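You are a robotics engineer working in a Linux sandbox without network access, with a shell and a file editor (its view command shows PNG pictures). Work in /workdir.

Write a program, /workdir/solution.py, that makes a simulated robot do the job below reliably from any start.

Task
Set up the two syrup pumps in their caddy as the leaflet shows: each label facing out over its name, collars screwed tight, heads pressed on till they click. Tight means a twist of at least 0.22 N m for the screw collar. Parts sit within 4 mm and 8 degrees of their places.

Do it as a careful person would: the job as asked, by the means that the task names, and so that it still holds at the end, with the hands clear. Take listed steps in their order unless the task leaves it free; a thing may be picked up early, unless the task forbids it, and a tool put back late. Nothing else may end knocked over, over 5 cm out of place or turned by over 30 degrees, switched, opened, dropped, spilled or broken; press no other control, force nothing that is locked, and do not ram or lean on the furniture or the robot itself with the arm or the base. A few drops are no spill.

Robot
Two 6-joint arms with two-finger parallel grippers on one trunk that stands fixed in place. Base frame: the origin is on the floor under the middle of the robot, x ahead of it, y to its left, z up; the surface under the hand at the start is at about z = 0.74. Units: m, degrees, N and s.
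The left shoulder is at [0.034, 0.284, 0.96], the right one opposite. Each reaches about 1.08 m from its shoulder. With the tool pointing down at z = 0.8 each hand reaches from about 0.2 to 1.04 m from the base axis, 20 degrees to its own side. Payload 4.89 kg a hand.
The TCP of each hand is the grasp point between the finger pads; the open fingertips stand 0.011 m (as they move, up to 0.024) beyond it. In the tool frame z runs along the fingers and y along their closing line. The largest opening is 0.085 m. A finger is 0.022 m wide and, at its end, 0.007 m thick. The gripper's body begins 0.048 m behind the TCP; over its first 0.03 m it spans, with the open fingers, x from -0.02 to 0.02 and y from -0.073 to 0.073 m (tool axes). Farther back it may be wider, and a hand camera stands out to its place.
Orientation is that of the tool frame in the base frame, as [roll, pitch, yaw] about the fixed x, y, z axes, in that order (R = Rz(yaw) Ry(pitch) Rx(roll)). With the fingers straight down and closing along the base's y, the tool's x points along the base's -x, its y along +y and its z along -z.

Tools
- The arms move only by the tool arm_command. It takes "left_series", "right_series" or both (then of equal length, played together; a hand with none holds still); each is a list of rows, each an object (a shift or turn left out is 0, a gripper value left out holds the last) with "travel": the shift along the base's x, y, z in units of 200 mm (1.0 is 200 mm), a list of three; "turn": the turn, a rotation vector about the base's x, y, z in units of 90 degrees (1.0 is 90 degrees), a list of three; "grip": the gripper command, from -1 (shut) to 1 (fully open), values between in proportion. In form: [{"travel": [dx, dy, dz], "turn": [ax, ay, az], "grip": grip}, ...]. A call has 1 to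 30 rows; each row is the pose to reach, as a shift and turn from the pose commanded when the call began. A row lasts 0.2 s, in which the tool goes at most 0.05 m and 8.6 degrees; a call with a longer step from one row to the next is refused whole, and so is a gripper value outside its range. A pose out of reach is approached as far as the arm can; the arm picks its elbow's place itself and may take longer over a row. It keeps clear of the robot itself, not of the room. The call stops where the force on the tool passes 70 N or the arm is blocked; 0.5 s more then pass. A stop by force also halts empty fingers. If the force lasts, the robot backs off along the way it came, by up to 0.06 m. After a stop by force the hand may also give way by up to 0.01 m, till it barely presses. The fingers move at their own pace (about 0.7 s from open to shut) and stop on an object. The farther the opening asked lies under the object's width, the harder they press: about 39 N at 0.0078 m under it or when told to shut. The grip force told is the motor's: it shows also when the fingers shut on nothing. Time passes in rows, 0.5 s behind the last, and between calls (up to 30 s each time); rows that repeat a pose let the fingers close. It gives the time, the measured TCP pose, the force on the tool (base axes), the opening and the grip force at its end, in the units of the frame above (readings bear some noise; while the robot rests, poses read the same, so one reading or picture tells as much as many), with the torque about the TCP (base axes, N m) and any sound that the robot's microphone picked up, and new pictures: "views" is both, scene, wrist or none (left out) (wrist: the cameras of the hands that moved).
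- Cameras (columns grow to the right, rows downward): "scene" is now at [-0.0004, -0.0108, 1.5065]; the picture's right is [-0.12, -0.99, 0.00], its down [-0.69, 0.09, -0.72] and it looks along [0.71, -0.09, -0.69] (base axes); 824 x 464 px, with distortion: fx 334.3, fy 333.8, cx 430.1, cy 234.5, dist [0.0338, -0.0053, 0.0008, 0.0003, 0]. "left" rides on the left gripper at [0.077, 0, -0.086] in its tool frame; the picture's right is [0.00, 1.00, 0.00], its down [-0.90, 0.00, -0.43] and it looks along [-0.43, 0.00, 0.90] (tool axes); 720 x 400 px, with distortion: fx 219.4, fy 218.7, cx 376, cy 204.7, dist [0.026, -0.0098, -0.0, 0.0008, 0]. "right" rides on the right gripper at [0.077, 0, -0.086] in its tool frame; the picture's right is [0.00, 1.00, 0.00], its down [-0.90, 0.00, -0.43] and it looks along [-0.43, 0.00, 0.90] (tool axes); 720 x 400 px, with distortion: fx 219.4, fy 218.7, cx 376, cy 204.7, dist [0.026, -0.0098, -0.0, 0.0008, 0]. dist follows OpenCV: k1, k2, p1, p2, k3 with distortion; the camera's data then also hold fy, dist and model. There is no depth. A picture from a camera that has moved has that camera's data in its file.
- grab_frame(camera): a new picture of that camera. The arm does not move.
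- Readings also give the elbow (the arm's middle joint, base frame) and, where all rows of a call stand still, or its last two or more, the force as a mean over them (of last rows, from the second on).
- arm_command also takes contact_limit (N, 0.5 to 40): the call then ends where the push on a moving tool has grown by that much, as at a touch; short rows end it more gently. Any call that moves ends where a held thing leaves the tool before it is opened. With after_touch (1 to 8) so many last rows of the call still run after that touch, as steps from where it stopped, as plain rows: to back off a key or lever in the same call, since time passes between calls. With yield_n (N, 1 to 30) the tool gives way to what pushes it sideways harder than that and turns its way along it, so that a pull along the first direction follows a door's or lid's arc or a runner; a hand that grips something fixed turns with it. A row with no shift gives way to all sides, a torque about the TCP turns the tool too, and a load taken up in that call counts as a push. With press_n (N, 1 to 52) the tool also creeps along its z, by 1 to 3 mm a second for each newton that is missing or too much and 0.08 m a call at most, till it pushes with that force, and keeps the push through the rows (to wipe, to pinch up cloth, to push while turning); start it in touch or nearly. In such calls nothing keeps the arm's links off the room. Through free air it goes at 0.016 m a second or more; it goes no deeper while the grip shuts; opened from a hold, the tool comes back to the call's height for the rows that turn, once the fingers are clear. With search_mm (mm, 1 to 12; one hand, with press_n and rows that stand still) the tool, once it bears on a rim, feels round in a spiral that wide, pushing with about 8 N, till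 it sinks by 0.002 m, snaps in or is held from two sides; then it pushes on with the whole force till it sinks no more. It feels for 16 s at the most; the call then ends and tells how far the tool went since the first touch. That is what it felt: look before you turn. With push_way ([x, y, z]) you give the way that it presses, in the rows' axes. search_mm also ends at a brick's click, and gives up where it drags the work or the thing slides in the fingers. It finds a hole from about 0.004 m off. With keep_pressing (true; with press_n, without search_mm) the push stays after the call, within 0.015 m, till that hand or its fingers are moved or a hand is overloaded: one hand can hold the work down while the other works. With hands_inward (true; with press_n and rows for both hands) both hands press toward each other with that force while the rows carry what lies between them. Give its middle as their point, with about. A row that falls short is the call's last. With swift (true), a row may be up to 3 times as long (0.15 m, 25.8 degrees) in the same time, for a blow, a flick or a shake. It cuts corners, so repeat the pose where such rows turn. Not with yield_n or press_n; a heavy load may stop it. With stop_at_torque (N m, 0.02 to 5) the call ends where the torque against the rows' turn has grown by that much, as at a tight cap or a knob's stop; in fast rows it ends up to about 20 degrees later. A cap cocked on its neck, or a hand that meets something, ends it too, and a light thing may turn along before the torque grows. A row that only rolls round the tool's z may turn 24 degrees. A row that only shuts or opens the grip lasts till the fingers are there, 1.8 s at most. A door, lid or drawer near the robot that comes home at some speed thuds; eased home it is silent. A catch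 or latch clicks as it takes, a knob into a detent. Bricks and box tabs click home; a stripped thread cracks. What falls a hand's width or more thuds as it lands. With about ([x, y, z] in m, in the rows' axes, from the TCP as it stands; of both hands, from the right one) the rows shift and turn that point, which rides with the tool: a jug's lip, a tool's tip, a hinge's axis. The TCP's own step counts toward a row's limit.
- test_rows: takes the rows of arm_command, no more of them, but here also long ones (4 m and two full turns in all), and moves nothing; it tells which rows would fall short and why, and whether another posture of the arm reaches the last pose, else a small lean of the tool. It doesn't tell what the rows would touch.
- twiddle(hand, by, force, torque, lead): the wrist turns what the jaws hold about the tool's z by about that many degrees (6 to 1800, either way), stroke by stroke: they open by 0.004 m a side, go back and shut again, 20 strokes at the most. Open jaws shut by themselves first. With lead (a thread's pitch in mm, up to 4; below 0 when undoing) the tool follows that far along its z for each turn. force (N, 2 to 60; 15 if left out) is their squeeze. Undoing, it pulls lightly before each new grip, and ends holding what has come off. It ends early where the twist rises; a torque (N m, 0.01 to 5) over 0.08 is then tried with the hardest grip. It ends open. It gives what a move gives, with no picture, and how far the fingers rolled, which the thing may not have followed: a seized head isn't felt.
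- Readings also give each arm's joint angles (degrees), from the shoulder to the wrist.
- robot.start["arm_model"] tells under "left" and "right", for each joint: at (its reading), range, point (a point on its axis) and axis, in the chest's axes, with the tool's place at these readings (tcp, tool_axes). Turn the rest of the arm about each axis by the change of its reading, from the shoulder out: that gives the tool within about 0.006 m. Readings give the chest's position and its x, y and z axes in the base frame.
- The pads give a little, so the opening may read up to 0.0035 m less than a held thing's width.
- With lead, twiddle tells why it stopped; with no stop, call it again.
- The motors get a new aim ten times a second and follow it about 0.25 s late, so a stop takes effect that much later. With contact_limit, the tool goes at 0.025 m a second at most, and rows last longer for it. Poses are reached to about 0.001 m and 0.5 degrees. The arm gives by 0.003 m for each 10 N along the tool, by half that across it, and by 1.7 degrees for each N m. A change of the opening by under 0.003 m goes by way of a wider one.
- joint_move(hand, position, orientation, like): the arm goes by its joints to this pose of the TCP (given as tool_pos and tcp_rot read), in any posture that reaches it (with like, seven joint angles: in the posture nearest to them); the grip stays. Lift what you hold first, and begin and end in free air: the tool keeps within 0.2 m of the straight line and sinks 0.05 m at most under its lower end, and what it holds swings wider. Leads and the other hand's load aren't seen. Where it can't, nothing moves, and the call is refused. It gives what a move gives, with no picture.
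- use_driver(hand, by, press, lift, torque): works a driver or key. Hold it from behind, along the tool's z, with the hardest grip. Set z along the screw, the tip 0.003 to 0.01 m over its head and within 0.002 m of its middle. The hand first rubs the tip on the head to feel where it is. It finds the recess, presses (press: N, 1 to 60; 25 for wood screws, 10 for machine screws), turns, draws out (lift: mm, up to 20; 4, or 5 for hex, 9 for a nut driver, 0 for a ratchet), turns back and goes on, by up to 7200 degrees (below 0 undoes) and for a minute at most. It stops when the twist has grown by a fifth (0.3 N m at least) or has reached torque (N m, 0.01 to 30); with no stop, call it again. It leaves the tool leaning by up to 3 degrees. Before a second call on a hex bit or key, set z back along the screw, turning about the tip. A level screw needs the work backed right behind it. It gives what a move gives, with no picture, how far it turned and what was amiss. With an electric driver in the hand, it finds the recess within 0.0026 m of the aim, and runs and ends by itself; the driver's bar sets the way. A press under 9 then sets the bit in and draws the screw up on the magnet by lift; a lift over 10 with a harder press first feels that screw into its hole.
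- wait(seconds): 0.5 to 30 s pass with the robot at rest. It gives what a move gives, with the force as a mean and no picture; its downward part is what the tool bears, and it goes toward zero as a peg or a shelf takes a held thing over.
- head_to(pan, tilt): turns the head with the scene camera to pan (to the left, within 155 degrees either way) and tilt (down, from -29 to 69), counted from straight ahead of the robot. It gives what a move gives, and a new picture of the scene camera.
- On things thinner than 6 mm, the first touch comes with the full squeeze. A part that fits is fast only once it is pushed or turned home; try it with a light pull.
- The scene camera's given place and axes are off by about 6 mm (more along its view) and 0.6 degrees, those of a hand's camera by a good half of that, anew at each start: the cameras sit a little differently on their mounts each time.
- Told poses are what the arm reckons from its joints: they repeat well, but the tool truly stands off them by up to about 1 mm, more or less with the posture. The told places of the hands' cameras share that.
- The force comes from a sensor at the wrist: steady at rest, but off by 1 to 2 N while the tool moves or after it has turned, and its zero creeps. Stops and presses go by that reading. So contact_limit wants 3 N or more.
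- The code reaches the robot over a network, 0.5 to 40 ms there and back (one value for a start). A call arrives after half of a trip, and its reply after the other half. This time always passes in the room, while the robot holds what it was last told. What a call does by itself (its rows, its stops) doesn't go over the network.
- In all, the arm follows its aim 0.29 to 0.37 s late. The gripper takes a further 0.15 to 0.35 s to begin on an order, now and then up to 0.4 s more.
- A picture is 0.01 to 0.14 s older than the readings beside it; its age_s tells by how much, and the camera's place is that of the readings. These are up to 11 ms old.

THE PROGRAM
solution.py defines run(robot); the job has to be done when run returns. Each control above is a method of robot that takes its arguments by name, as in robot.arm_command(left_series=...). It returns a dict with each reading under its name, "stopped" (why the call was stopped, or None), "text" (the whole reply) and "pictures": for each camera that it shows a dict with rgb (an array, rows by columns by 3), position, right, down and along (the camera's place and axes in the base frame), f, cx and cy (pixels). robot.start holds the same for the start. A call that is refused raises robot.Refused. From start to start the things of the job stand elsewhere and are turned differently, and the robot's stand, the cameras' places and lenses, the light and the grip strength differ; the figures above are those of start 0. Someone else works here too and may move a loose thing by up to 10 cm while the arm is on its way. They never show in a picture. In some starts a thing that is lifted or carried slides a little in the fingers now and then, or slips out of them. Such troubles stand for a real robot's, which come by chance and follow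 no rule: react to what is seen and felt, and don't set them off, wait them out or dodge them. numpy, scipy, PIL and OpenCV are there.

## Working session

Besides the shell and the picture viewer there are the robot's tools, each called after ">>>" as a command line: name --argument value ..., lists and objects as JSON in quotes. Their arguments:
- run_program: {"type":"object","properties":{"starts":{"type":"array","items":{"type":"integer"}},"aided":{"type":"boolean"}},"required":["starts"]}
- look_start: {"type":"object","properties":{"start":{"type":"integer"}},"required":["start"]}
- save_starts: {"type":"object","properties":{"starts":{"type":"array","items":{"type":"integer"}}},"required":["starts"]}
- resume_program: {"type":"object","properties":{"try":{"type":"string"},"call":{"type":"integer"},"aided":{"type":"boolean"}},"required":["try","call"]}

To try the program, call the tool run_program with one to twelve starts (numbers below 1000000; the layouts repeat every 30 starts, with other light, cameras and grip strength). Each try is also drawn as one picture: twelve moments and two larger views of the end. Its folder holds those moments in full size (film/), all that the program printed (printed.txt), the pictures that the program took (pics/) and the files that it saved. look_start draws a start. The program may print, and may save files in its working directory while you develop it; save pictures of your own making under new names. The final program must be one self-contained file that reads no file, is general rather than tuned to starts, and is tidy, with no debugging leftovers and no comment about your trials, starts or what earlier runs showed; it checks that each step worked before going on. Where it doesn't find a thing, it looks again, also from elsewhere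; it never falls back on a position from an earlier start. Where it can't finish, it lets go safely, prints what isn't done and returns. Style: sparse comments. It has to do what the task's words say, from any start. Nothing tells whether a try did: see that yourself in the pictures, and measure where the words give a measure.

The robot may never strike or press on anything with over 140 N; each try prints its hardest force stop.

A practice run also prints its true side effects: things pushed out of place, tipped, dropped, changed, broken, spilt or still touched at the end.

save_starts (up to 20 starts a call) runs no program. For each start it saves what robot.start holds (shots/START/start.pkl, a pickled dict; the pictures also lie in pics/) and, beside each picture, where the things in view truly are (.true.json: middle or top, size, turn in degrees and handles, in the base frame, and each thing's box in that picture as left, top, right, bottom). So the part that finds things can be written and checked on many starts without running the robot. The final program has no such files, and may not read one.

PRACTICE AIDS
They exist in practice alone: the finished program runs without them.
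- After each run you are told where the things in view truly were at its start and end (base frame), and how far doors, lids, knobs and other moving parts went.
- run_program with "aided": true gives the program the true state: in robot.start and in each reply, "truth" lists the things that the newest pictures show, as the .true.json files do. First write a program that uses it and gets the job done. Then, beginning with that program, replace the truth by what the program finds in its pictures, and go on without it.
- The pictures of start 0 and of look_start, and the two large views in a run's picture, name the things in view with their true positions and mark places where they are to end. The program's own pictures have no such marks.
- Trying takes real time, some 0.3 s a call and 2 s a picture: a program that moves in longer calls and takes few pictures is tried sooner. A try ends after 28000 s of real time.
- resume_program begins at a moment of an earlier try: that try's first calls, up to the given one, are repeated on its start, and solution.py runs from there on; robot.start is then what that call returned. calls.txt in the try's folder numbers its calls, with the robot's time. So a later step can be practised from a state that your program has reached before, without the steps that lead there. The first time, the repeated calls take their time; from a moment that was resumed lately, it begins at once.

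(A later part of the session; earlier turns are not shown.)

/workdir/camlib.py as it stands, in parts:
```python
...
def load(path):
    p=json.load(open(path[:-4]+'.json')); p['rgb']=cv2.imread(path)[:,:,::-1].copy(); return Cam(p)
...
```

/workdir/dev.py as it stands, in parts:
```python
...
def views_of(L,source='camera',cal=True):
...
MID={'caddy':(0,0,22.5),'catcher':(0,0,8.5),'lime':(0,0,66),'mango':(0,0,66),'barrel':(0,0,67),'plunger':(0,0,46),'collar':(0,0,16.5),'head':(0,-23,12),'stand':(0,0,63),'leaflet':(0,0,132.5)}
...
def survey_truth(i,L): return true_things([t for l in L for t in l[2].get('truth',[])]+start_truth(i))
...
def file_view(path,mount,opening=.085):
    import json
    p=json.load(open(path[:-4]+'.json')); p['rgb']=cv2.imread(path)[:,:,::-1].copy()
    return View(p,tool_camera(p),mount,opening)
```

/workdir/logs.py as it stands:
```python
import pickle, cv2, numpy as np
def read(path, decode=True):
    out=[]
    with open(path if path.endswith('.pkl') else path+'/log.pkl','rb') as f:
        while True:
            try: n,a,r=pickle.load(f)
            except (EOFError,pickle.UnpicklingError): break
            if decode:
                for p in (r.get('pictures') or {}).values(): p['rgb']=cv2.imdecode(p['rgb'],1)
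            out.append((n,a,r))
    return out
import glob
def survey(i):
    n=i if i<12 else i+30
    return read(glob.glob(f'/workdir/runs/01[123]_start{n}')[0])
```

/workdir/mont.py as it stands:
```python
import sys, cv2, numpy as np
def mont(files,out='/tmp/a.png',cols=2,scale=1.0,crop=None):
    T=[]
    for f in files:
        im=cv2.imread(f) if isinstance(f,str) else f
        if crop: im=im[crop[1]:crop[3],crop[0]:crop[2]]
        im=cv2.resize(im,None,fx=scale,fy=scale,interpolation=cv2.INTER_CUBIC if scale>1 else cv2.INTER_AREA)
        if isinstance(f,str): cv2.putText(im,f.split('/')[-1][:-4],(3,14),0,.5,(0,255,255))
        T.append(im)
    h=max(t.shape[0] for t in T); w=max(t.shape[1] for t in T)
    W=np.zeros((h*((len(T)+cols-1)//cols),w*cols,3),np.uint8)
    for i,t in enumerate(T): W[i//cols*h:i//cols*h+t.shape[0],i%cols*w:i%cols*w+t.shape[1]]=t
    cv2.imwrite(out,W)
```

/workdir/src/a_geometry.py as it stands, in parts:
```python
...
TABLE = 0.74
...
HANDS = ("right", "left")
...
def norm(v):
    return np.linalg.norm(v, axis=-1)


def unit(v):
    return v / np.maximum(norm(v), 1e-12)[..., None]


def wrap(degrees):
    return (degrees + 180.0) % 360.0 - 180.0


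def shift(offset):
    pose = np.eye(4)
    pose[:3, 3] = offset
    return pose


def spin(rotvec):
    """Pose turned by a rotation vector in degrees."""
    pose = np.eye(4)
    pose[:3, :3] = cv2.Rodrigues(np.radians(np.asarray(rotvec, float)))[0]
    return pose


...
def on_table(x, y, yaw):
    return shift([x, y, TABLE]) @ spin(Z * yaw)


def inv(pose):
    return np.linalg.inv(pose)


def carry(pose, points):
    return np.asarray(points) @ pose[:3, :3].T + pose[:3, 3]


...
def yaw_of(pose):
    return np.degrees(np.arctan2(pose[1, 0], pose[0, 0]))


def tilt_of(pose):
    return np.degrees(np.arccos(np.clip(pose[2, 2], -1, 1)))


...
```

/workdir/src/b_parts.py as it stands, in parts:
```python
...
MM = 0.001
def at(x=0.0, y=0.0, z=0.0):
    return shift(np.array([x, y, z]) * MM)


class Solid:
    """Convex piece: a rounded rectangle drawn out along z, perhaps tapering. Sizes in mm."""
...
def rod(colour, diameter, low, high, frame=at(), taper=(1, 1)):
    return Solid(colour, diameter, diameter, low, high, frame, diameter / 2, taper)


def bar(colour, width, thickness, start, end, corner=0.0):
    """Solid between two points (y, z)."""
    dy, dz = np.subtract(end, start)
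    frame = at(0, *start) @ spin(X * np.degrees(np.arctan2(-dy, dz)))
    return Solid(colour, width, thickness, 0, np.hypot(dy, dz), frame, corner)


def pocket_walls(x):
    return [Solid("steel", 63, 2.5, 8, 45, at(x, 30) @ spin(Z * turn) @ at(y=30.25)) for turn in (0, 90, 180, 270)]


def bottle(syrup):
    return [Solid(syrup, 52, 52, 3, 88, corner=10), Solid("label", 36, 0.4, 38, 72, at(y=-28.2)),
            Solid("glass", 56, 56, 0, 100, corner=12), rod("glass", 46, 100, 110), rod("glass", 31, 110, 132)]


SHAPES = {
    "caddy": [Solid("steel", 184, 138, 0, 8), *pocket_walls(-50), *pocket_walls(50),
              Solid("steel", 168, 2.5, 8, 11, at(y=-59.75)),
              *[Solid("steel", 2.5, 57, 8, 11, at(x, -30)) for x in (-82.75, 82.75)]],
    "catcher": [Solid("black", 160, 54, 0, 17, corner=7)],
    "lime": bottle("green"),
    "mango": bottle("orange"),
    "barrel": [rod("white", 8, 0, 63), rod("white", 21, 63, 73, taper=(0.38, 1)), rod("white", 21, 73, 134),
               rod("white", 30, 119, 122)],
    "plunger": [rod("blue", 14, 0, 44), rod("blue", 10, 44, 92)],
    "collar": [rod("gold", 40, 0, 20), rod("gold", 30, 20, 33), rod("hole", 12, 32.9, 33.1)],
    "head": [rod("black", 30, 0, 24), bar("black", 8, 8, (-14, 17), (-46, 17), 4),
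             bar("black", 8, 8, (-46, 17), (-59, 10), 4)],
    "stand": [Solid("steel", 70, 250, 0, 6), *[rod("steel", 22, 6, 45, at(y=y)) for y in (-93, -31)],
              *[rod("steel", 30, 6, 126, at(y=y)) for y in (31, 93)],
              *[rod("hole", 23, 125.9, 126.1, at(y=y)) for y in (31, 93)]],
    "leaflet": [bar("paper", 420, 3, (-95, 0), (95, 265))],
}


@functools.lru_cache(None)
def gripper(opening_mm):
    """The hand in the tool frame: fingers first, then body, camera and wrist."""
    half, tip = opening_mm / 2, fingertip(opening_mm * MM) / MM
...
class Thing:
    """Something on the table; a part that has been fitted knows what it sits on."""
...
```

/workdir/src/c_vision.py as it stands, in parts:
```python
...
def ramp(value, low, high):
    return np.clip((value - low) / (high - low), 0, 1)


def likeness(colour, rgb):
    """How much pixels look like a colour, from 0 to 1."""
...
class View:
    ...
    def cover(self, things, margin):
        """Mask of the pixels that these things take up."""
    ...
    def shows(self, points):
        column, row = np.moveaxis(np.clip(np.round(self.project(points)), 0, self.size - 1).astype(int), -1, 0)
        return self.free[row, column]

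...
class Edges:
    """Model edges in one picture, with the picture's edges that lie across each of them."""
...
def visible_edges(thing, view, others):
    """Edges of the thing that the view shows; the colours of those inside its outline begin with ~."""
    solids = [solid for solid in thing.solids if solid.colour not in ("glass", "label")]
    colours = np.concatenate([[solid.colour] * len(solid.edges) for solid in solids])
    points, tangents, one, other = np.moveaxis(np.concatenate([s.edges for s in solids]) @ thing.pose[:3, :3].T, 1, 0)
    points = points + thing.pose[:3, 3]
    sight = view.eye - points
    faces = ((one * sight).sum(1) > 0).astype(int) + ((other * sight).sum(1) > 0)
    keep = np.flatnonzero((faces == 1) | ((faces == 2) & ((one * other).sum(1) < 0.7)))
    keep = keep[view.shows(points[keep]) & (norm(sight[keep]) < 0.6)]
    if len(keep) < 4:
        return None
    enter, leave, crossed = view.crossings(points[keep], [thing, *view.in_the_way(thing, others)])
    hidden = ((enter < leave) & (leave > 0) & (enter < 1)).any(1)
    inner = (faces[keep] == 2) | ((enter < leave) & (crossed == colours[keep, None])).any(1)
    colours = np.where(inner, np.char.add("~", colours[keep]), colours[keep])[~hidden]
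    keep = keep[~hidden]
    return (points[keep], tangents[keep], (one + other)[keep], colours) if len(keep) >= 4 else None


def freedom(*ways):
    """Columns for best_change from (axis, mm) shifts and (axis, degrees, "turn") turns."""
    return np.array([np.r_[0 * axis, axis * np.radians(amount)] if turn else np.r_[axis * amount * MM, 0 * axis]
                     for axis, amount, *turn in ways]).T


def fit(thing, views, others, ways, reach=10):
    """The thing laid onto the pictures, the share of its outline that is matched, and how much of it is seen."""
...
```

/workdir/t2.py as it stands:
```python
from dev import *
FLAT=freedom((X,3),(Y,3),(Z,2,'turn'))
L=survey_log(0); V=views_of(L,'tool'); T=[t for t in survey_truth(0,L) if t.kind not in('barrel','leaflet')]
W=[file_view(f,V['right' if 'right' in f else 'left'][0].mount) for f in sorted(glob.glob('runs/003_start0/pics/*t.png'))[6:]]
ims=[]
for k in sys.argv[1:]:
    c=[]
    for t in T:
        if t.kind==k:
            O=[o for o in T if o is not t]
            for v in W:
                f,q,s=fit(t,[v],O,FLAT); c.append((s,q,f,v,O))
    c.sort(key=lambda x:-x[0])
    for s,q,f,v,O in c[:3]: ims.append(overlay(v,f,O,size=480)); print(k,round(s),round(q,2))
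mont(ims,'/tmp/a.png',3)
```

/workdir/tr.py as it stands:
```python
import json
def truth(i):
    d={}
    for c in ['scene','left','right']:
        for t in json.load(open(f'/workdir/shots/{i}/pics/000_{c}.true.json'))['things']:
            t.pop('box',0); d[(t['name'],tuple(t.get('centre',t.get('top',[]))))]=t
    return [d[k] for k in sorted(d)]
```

View /tmp/a.png

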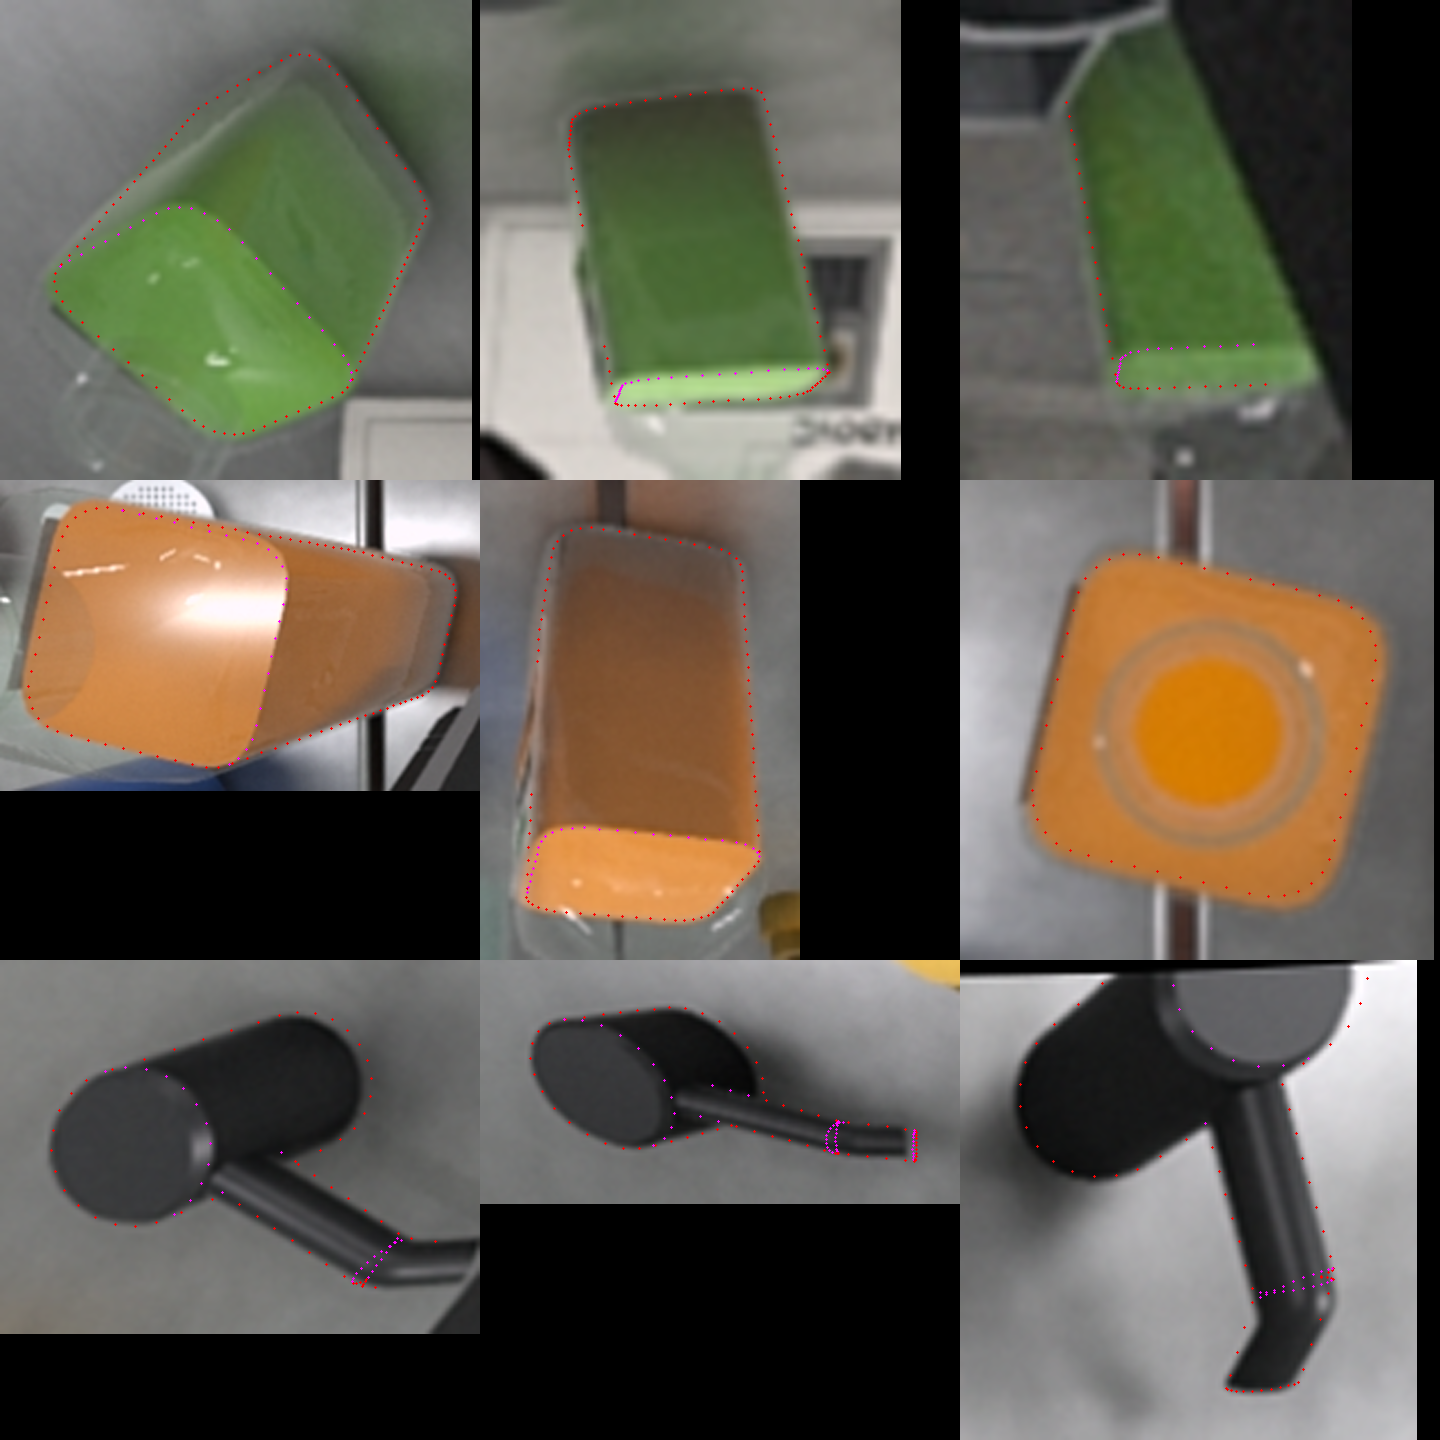

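```bash
cd /workdir && python - <<'E'
p='src/c_vision.py'; s=open(p).read()
s=s.replace('if solid.colour not in ("glass", "label")]','if solid.colour not in ("glass", "syrup")]')
open(p,'w').write(s)
E
cat > dims.py <<'E'
from dev import *
cv2.setNumThreads(1)
FLAT=freedom((X,2),(Y,2),(Z,1.5,'turn'))
def B(c): return lambda w,h,r:[Solid(c,w,w,h-.05,h,corner=r),Solid('syrup',w-1,w-1,3,h-.3,corner=r)]
M={'lime':(B('green'),[52,88,10]),'mango':(B('orange'),[52,88,10]),
 'catcher':(lambda w,d,h,r,c:[Solid('black',w,d,0,h-c,corner=r),Solid('black',w,d,h-c,h,corner=r,taper=(1,np.array([1-2*c/w,1-2*c/d])))],[160,54,17,7,1.01]),
 'head':(lambda d,h,c,s,z,y,y2,z2:[rod('black',d,0,h-c),rod('black',d,h-c,h,taper=(1,1-2*c/d)),bar('black',s,s,(-14,z),(-y,z),s/2),bar('black',s,s,(-y,z),(-y2,z2),s/2)],[30,24,1.51,7.5,17,50,59,10]),
 'collar':(lambda d,h,h2,d2,h3,o,c:[rod('gold',d,0,h),rod('gold',d,h,h2,taper=(1,1-2*c/d)),rod('gold',d2,h2,h3),rod('hole',o,h3-.1,h3+.1)],[40,18,21.01,30,33,12,2]),
 'plunger':(lambda d,h,d2,h2:[rod('blue',d,0,h),rod('blue',d2,h,h2)],[14,44,10,92]),
 'stand':(lambda w,d,h,s,sh,t,th,o:[Solid("steel",w,d,0,h),*[rod("steel",s,h,sh,at(y=y)) for y in(-93,-31)],*[rod("steel",t,h,th,at(y=y)) for y in(31,93)],*[rod("hole",o,th-.1,th+.1,at(y=y)) for y in(31,93)]],[70,250,6,22,45,30,126,23]),
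 'caddy':(lambda w,d,h,px,py,o,i,H,ry,rt,rh,rx:[Solid("steel",w,d,0,h),*[Solid("steel",o,(o-i)/2,h,H,at(x,py)@spin(Z*t)@at(y=(o+i)/4)) for t in(0,90,180,270) for x in(-px,px)],Solid('steel',2*rx+2*rt,rt,h,rh,at(y=-ry-rt/2)),*[Solid('steel',rt,ry,h,rh,at(x*(rx+rt/2),-ry/2)) for x in(-1,1)]],[184,138,8,50,30,63,58,45,58.5,2.51,11.01,81.5]),
}
def score(t,vs,O):
    s=0
    for v in vs:
        f=visible_edges(t,v,O)
        if f:
            e=Edges(v,*f,t.centre,3); s+=e.weight@((e.strength*np.exp(-.5*(e.offset/.9)**2)).max(1)-.25)
    return s
def tune(k,cases,ways=FLAT):
    mk,p=M[k]; p=np.array(p,float)
    for step in(2,1,1,.5,.25):
        S=mk(*p); F=[fit(Thing(k,t.pose,S),vs,O,ways,6) for t,vs,O in cases]
        cases=[(f[0],vs,O) for f,(t,vs,O) in zip(F,cases) if f[2]>12]
        def total(p):
            try: S=mk(*p)
            except Exception: return -1e9
            if min(s.half.min() for s in S)<=0: return -1e9
            return sum(score(Thing(k,t.pose,S),vs,O) for t,vs,O in cases)
        best=total(p)
        for j in range(len(p)):
            for sg in(1,-1):
                mv=False
                for _ in range(4):
                    q=p.copy(); q[j]+=sg*step; s=total(q)
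                    if s<=best: break
                    best,p,mv=s,q,True
                if mv: break
    print(k,p,round(best),'q',np.mean([f[1] for f in F if f[2]>12]).round(2),flush=True)
if __name__=='__main__':
    data=[]
    for i in(0,4,9):
        L=survey_log(i); V=views_of(L,'tool'); T=[t for t in survey_truth(i,L) if t.kind not in('barrel','leaflet')]
        data+=[(T,[v]) for h in HANDS for v in V[h]]
        if i==0: data+=[(T,[file_view(f,V['right' if 'right' in f else 'left'][0].mount)]) for f in sorted(glob.glob('runs/003_start0/pics/*t.png'))[6:]]*2
    for k in sys.argv[1:]:
        tune(k,[(t,vs,[o for o in T if o is not t]) for T,vs in data for t in T if t.kind==k and norm(vs[0].eye-t.centre)<(.42 if k not in('caddy','stand') else .38)])
E
export OMP_NUM_THREADS=1 OPENBLAS_NUM_THREADS=1; (python dims.py lime mango catcher head collar plunger 2>&1 | tail -20 & python dims.py caddy stand 2>&1 | tail; wait)
```

```text
lime [53.75 89.   10.5 ] 138 q 0.45
mango [53.75 89.   11.  ] 329 q 0.52
catcher [160.    53.5   17.     6.5    1.01] 1433 q 0.59
head [30.   24.    1.51  7.5  17.   49.25 58.    9.5 ] 979 q 0.72
collar [40.   18.75 19.01 29.   32.5  11.25  0.25] 1356 q 0.6
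plunger [15.5  44.    9.75 92.25] 380 q 0.8
caddy [181.75 138.5    8.    50.    30.    63.75  58.5   44.75  60.5    2.51  13.01  83.25] 3478 q 0.61
stand [ 69.25 248.75   4.25  21.25  44.5   29.   126.    22.5 ] 3429 q 0.68
```

```bash
cd /workdir && python - <<'E'
p='src/b_parts.py'; s=open(p).read()
a=s.index('def pocket_walls'); b=s.index('@functools.lru_cache(None)\ndef gripper')
s=s[:a]+'''def pocket_walls(x):
    return [Solid("steel", 63.6, 2.5, 8, 45, at(x, 30) @ spin(Z * turn) @ at(y=30.55)) for turn in (0, 90, 180, 270)]


def bottle(colour):
    return [Solid(colour, 53.6, 53.6, 88.9, 89, corner=11), Solid("syrup", 53, 53, 3, 88.6, corner=11),
            Solid("glass", 56, 56, 0, 100, corner=12), rod("glass", 46, 100, 110), rod("glass", 31, 110, 132)]


# Glass and syrup show no edges that can be relied on.
SHAPES = {
    "caddy": [Solid("steel", 183, 138, 0, 8), *pocket_walls(-50), *pocket_walls(50),
              Solid("steel", 171.5, 2.5, 8, 13, at(y=-61.75)),
              *[Solid("steel", 2.5, 60.5, 8, 13, at(x, -30.25)) for x in (-84.5, 84.5)]],
    "catcher": [Solid("black", 160, 53.6, 0, 16.6, corner=6.5)],
    "lime": bottle("green"),
    "mango": bottle("orange"),
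    "barrel": [rod("white", 8, 0, 63), rod("white", 21, 63, 73, taper=(0.38, 1)), rod("white", 21, 73, 134),
               rod("white", 30, 119, 122)],
    "plunger": [rod("blue", 14.4, 0, 44), rod("blue", 10, 44, 92)],
    "collar": [rod("gold", 40, 0, 19), rod("gold", 29, 19, 32.6), rod("hole", 11.4, 32.5, 32.7)],
    "head": [rod("black", 30, 0, 22.5), rod("black", 30, 22.5, 24, taper=(1, 0.9)),
             bar("black", 7.5, 7.5, (-14, 17), (-49.3, 17), 3.75),
             bar("black", 7.5, 7.5, (-49.3, 17), (-58, 9.5), 3.75)],
    "stand": [Solid("steel", 70, 250, 0, 5), *[rod("steel", 21.4, 5, 44.5, at(y=y)) for y in (-93, -31)],
              *[rod("steel", 29, 5, 126, at(y=y)) for y in (31, 93)],
              *[rod("hole", 22.5, 125.9, 126.1, at(y=y)) for y in (31, 93)]],
    "leaflet": [bar("paper", 420, 3, (-95, 0), (95, 265))],
}


'''+s[b:]
open(p,'w').write(s)
E
rm /tmp/a.png; sed -i 's/c\[:3\]: ims.append(overlay(v,f,O,size=480))/c[:2]: ims.append(overlay(v,f,O,size=720))/; s/a.png.,3/a.png'"'"',2/' t2.py; python t2.py caddy collar
```

```text
caddy 622 0.61
caddy 572 0.63
collar 43 0.65
collar 42 0.55
```

View /tmp/a.png

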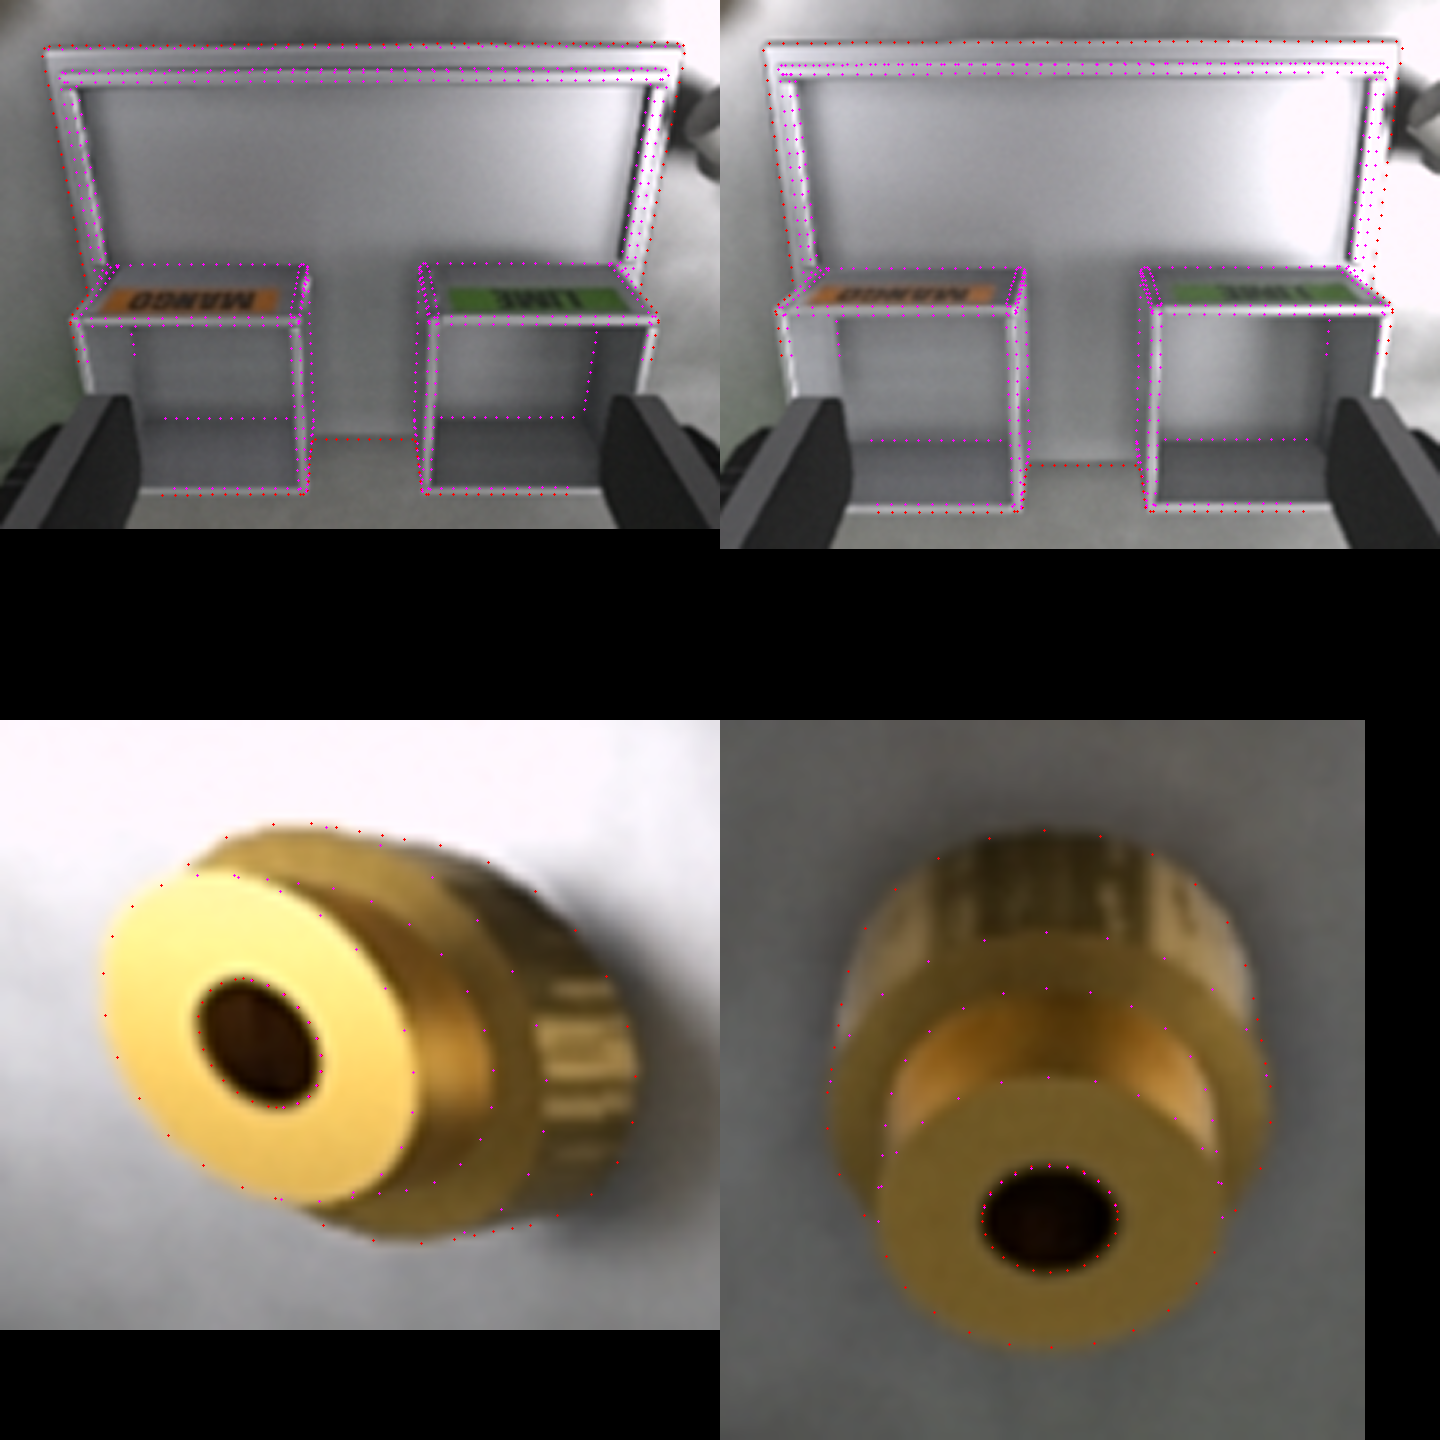

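```bash
cd /workdir && cat > src/d_search.py <<'E'


# ---------------------------------------------------------------- finding things

CELL = 0.002
AREA = np.array([[0.40, -0.64], [1.26, 0.64]])
CELLS = np.round((AREA[1] - AREA[0]) / CELL).astype(int)


def from_above(view, image, height, cell=CELL):
    """The image as it falls on a level plane; rows run along x, columns along y."""
    plane = np.array([[0, cell, AREA[0, 0]], [cell, 0, AREA[0, 1]], [0, 0, height], [0, 0, 1]])
    rows, columns = np.round(CELLS * CELL / cell).astype(int)
    to_picture = view.lens @ inv(view.pose)[:3] @ plane
    flat = cv2.warpPerspective(image.astype(np.float32), to_picture, (columns, rows),
                               flags=cv2.INTER_LINEAR | cv2.WARP_INVERSE_MAP)
    depth = np.add.outer(to_picture[2, 1] * np.arange(rows), to_picture[2, 0] * np.arange(columns)) + to_picture[2, 2]
    return flat * (depth > 0.03)


def colour_map(views, colour, height):
    shown = np.array([from_above(view, view.free, height) > 0.99 for view in views])
    like = np.array([from_above(view, likeness(colour, view.rgb.astype(np.float32)), height) for view in views])
    return (like * shown).sum(0) / (shown.sum(0) + 0.3).astype(np.float32)


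def edge_directions(image):
    """Edges as vectors of the doubled angle, all clear ones of about the same length."""
    slope = cv2.Sobel(image, cv2.CV_32F, 0, 1) + 1j * cv2.Sobel(image, cv2.CV_32F, 1, 0)
    doubled = slope ** 2 / (np.abs(slope) ** 2 + 80.0 ** 2)
    return np.dstack([doubled.real, doubled.imag]).astype(np.float32)


def edge_map(views, height):
    shown = np.array([from_above(view, view.free, height) > 0.99 for view in views])[..., None]
    edges = np.array([edge_directions(from_above(view, view.rgb[..., 1], height)) for view in views])
    return (edges * shown).sum(0) / (shown.sum(0) + 1).astype(np.float32)
E
cat >> dev.py <<'E'
import pickle, os
def cached(i):
    L=survey_log(i); f=f'/tmp/mount{i}.pkl'
    V=views_of(L,'tool',cal=not os.path.exists(f))
    if not os.path.exists(f): pickle.dump({h:V[h][0].mount for h in HANDS},open(f,'wb'))
    M=pickle.load(open(f,'rb'))
    for h in HANDS:
        for v in V[h]: v.mount=M[h]
    return V, survey_truth(i,L)
E
cat > t3.py <<'E'
from dev import *
ims=[]
for i in (17,24):
    V,T=cached(i); W=V['right']+V['left']
    t=time.time()
    for c,z in(('white',.752),('black',.752),('gold',.757)): ims.append(colour_map(W,c,z))
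    ims.append(norm(edge_map(W,.785))); print(time.time()-t)
mont([cv2.cvtColor((m*255).astype(np.uint8),cv2.COLOR_GRAY2BGR)[20:380] for m in ims],'/tmp/a.png',2)
E
rm /tmp/a.png; python t3.py
```

```text
1.233891487121582
1.4175183773040771
```

View /tmp/a.png

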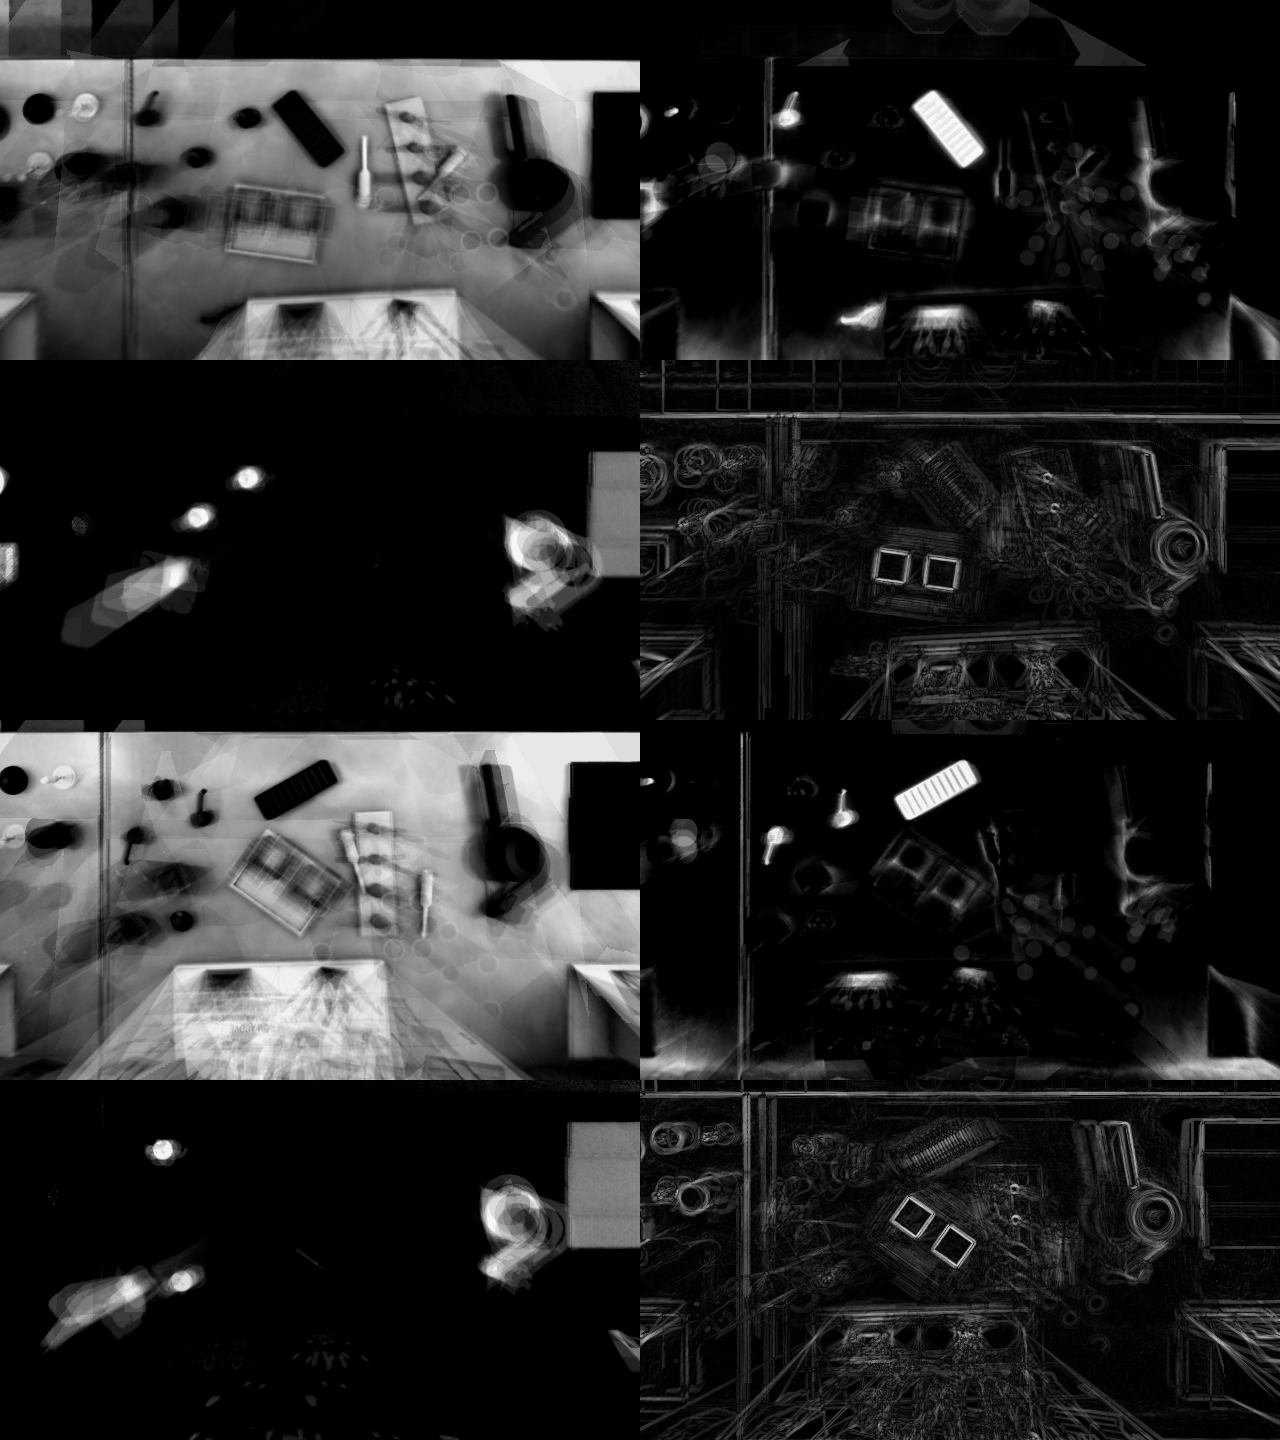

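```bash
cd /workdir && cat > src/d_search.py <<'E'


# ---------------------------------------------------------------- finding things

CELL = 0.002
AREA = np.array([[0.40, -0.64], [1.20, 0.64]])
UPRIGHT = at()
# How a thing can lie: its pose, the colour and the height (mm) to look at, and the yaws to try.
RESTS = {
    "leaflet": [(UPRIGHT, "paper", 6, range(-106, -73, 2))],
    "stand": [(UPRIGHT, "hole", 126, range(0, 360, 4))],
    "caddy": [(UPRIGHT, "steel", 44.5, range(0, 360, 3))],
    "lime": [(UPRIGHT, "green", 88.95, range(0, 90, 6))],
    "mango": [(UPRIGHT, "orange", 88.95, range(0, 90, 6))],
    "catcher": [(UPRIGHT, "black", 10, range(0, 180, 4))],
    "plunger": [(at(z=6), "blue", 75, [0]), (at(z=7) @ spin(X * 90), "blue", 7, range(0, 360, 6))],
    "collar": [(UPRIGHT, "gold", 16, [0]), (at(z=33) @ spin(X * 180), "gold", 22, [0]),
               (at(z=20) @ spin(X * 90), "gold", 20, range(0, 360, 15))],
    "head": [(UPRIGHT, "black", 17, range(0, 360, 8)), (at(z=24) @ spin(Y * 180), "black", 8, range(0, 360, 8)),
             *[(at(z=15) @ spin(X * 11) @ spin(Y * side), "black", 11, range(0, 360, 8)) for side in (-90, 90)]],
    "barrel": [(at(z=4) @ spin(X * 84.7), "white", 9, range(0, 360, 4))],
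}
COUNTS = {"plunger": 2, "collar": 2, "head": 2, "barrel": 2}


def from_above(view, image, height, cell=CELL):
    """The image as it falls on a level plane; rows run along x, columns along y."""
    plane = np.array([[0, cell, AREA[0, 0]], [cell, 0, AREA[0, 1]], [0, 0, height], [0, 0, 1]])
    rows, columns = np.round((AREA[1] - AREA[0]) / cell).astype(int)
    onto = view.lens @ inv(view.pose)[:3] @ plane
    flat = cv2.warpPerspective(image.astype(np.float32), onto, (columns, rows),
                               flags=cv2.INTER_LINEAR | cv2.WARP_INVERSE_MAP)
    return flat * (np.add.outer(onto[2, 1] * np.arange(rows), onto[2, 0] * np.arange(columns)) + onto[2, 2] > 0.03)


def edge_directions(image):
    """Edges as vectors of the doubled angle, all clear ones of about the same length."""
    slope = cv2.Sobel(image, cv2.CV_32F, 0, 1) + 1j * cv2.Sobel(image, cv2.CV_32F, 1, 0)
    doubled = slope ** 2 / (np.abs(slope) ** 2 + 80.0 ** 2)
    return np.array([doubled.real, doubled.imag], np.float32)


def plan_view(views, colour, height, known):
    """What the views agree on at this height: the colour, or for bare steel the edges."""
    tall = [Thing("", thing.pose, [solid]) for thing in known for solid in thing.solids
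            if solid.colour != "glass" and carry(thing.pose, solid.corners)[:, 2].max() > height + 0.012]
    total = count = 0
    for view in views:
        shown = from_above(view, view.free & ~view.cover(tall + [view.held] * bool(view.held), 1), height) > 0.99
        if colour == "steel":
            layers = edge_directions(from_above(view, view.rgb[..., 1], height))
        else:
            layers = from_above(view, likeness(colour, view.rgb.astype(np.float32)), height)[None]
        total, count = total + layers * shown, count + shown
    usual = total.sum() / max(count.sum(), 1) * (colour != "steel")
    return ((total + 0.5 * usual) / (count + 0.5)).astype(np.float32)


def stencil(thing, colour, height):
    """What plan_view shows of a thing whose centre is at the origin."""
    span = int((thing.radius + 0.012) / CELL)
    x, y = np.mgrid[-span:span + 1, -span:span + 1] * CELL
    if colour == "hole":
        thing = Thing("", thing.pose, [solid for solid in thing.solids if solid.colour == colour])
    distance = thing.distance(np.dstack([x, y, np.full_like(x, height)]))
    if colour == "steel":
        return np.float32(ramp(distance, 0.0015, -0.001) * 150)
    inner = distance <= 1e-6
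    ring = ndimage.binary_dilation(inner, iterations=5) & ~ndimage.binary_dilation(inner)
    return np.float32(inner / inner.sum() - ring / ring.sum())


def guesses(kind, rest, views, known):
    """Likely poses of a thing, best first, with their scores."""
    pose, colour, height, yaws = rest
    pose = shift(-Thing(kind, pose).centre * [1, 1, 0]) @ pose
    layers = plan_view(views, colour, TABLE + height * MM, known)
    pattern = stencil(Thing(kind, pose), colour, height * MM)
    found = []
    for sector in np.array_split(yaws, min(len(yaws), 1 + (yaws[-1] - yaws[0]) // 120)):
        best, best_yaw = np.full(layers.shape[1:], -1.0), np.zeros(layers.shape[1:])
        for yaw in sector:
            turned = cv2.warpAffine(pattern, cv2.getRotationMatrix2D((len(pattern) // 2,) * 2, float(yaw), 1),
                                    pattern.shape)
            kernels = edge_directions(turned) if colour == "steel" else turned[None]
            score = sum(cv2.filter2D(a, -1, b) for a, b in zip(layers, kernels)) * 2 / np.abs(kernels).sum()
            best_yaw[score > best] = yaw
            best = np.maximum(best, score)
        for cell in np.argwhere((best == ndimage.maximum_filter(best, 15)) & (best > 0.08)):
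            found.append((best[tuple(cell)], on_table(*(AREA[0] + cell * CELL), best_yaw[tuple(cell)]) @ pose))
    return sorted(found, key=lambda guess: -guess[0])


def lying_freedom(thing, mm=3.0):
    ways = [(X, mm), (Y, mm), (Z, np.degrees(mm * MM / thing.radius), "turn")]
    if thing.kind == "barrel" or tilt_of(thing.pose) > 20:
        ways += [(Z, mm), (unit(np.cross(Z, thing.pose[:3, 2])), mm, "turn")]
    return freedom(*ways)


def nearest_views(thing, views, count=8):
    views = [view for view in views if view.shows(carry(thing.pose, thing.solids[0].corners)).any()]
    return sorted(views, key=lambda view: norm(view.eye - thing.centre))[:count]


def overlaps(thing, others):
    points = carry(thing.pose, [thing.middle, *[solid.pose[:3, 3] for solid in thing.solids]])
    return any(other.distance(points).min() < -0.001 or norm(other.centre - thing.centre) < 0.012 for other in others)


def search(kind, rests, views, known, tries=6):
    """The things of this kind that the views seem to show, best first, with their scores."""
    results = []
    for rest in rests:
        things = ((score, Thing(kind, pose)) for score, pose in guesses(kind, rest, views, known))
        for score, thing in itertools.islice(((s, t) for s, t in things if not overlaps(t, known)), tries):
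            thing, quality, seen = fit(thing, nearest_views(thing, views), known, lying_freedom(thing), 7)
            results.append((np.sqrt(score * quality) * seen / (seen + 5), thing, score, quality, seen))
    kept = []
    for result in sorted(results, key=lambda result: -result[0]):
        if not overlaps(result[1], known + [other[1] for other in kept]):
            kept.append(result)
    return kept
E
python - <<'E'
p='src/b_parts.py'; s=open(p).read()
s=s.replace('''[bar("paper", 420, 3, (-95, 0), (95, 265))],''','''[bar("paper", 420, 3, (-95, 0), (95, 265)), Solid("glass", 420, 180, 0, 15, at(y=5)),
                Solid("glass", 420, 130, 0, 85, at(y=30))],''')
open(p,'w').write(s)
E
cat > t4.py <<'E'
from dev import *
cv2.setNumThreads(1)
for i in map(int,sys.argv[1:]):
    V,T=cached(i); W=V['right']+V['left']; known=[]; out=f'{i:2d}'; t0=time.time(); rec=[]
    for k in RESTS:
        n=COUNTS.get(k,1); R=search(k,RESTS[k][:1],W,known,3*n+1)
        for j,r in enumerate(R):
            t=r[1]; c=carry(t.pose,np.array(MID[k])*MM); o=min((o for o in T if o.kind==k),key=lambda o:norm(o.true_centre-c)); e=norm(o.true_centre-c)*1000
            per={'lime':90,'mango':90,'catcher':180,'caddy':360,'stand':360,'head':360,'leaflet':360}.get(k)
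            dy=abs(wrap((yaw_of(t.pose)-yaw_of(o.pose))*360/per))*per/360 if per else 0
            rec.append((k,j<n,e,dy,r[0],*r[2:]))
            if j<n and (e>(4 if k!='leaflet' else 12) or dy>4): out+=f' BAD {k} e={e:.0f} dy={dy:.0f} s={r[0]:.2f}'
        known+=[r[1] for r in R[:n]]
    pickle.dump((rec,[(t.kind,t.pose) for t in known]),open(f'/tmp/det{i}.pkl','wb'))
    print(out,f'{time.time()-t0:.0f}s',flush=True)
E
cat > t4s.py <<'E'
from dev import *
R=[r for i in range(30) for r in pickle.load(open(f'/tmp/det{i}.pkl','rb'))[0]]
for k in RESTS:
    g=np.array([r[2:] for r in R if r[0]==k and r[2]<15 and r[3]<5]); b=np.array([r[2:] for r in R if r[0]==k and not(r[2]<15 and r[3]<5)]+[[0]*6])
    print(f'{k:8s}',len(g),'err',g[:,:2].mean(0),g[:,:2].max(0),'good min',g[:,2:].min(0),'med',np.median(g[:,2:5],0),'bad max',b[:,2:5].max(0))
E
export OMP_NUM_THREADS=1 OPENBLAS_NUM_THREADS=1; (python t4.py $(seq 0 14) 2>&1 | tail -20 | tr '\n' ';' & python t4.py $(seq 15 29) 2>&1 | tail -20 | tr '\n' ';'; wait); echo; python t4s.py
```

```text
Still running in the background as job /tmp/bash_jobs.1000/593a88f82666 (pid 2645).
```

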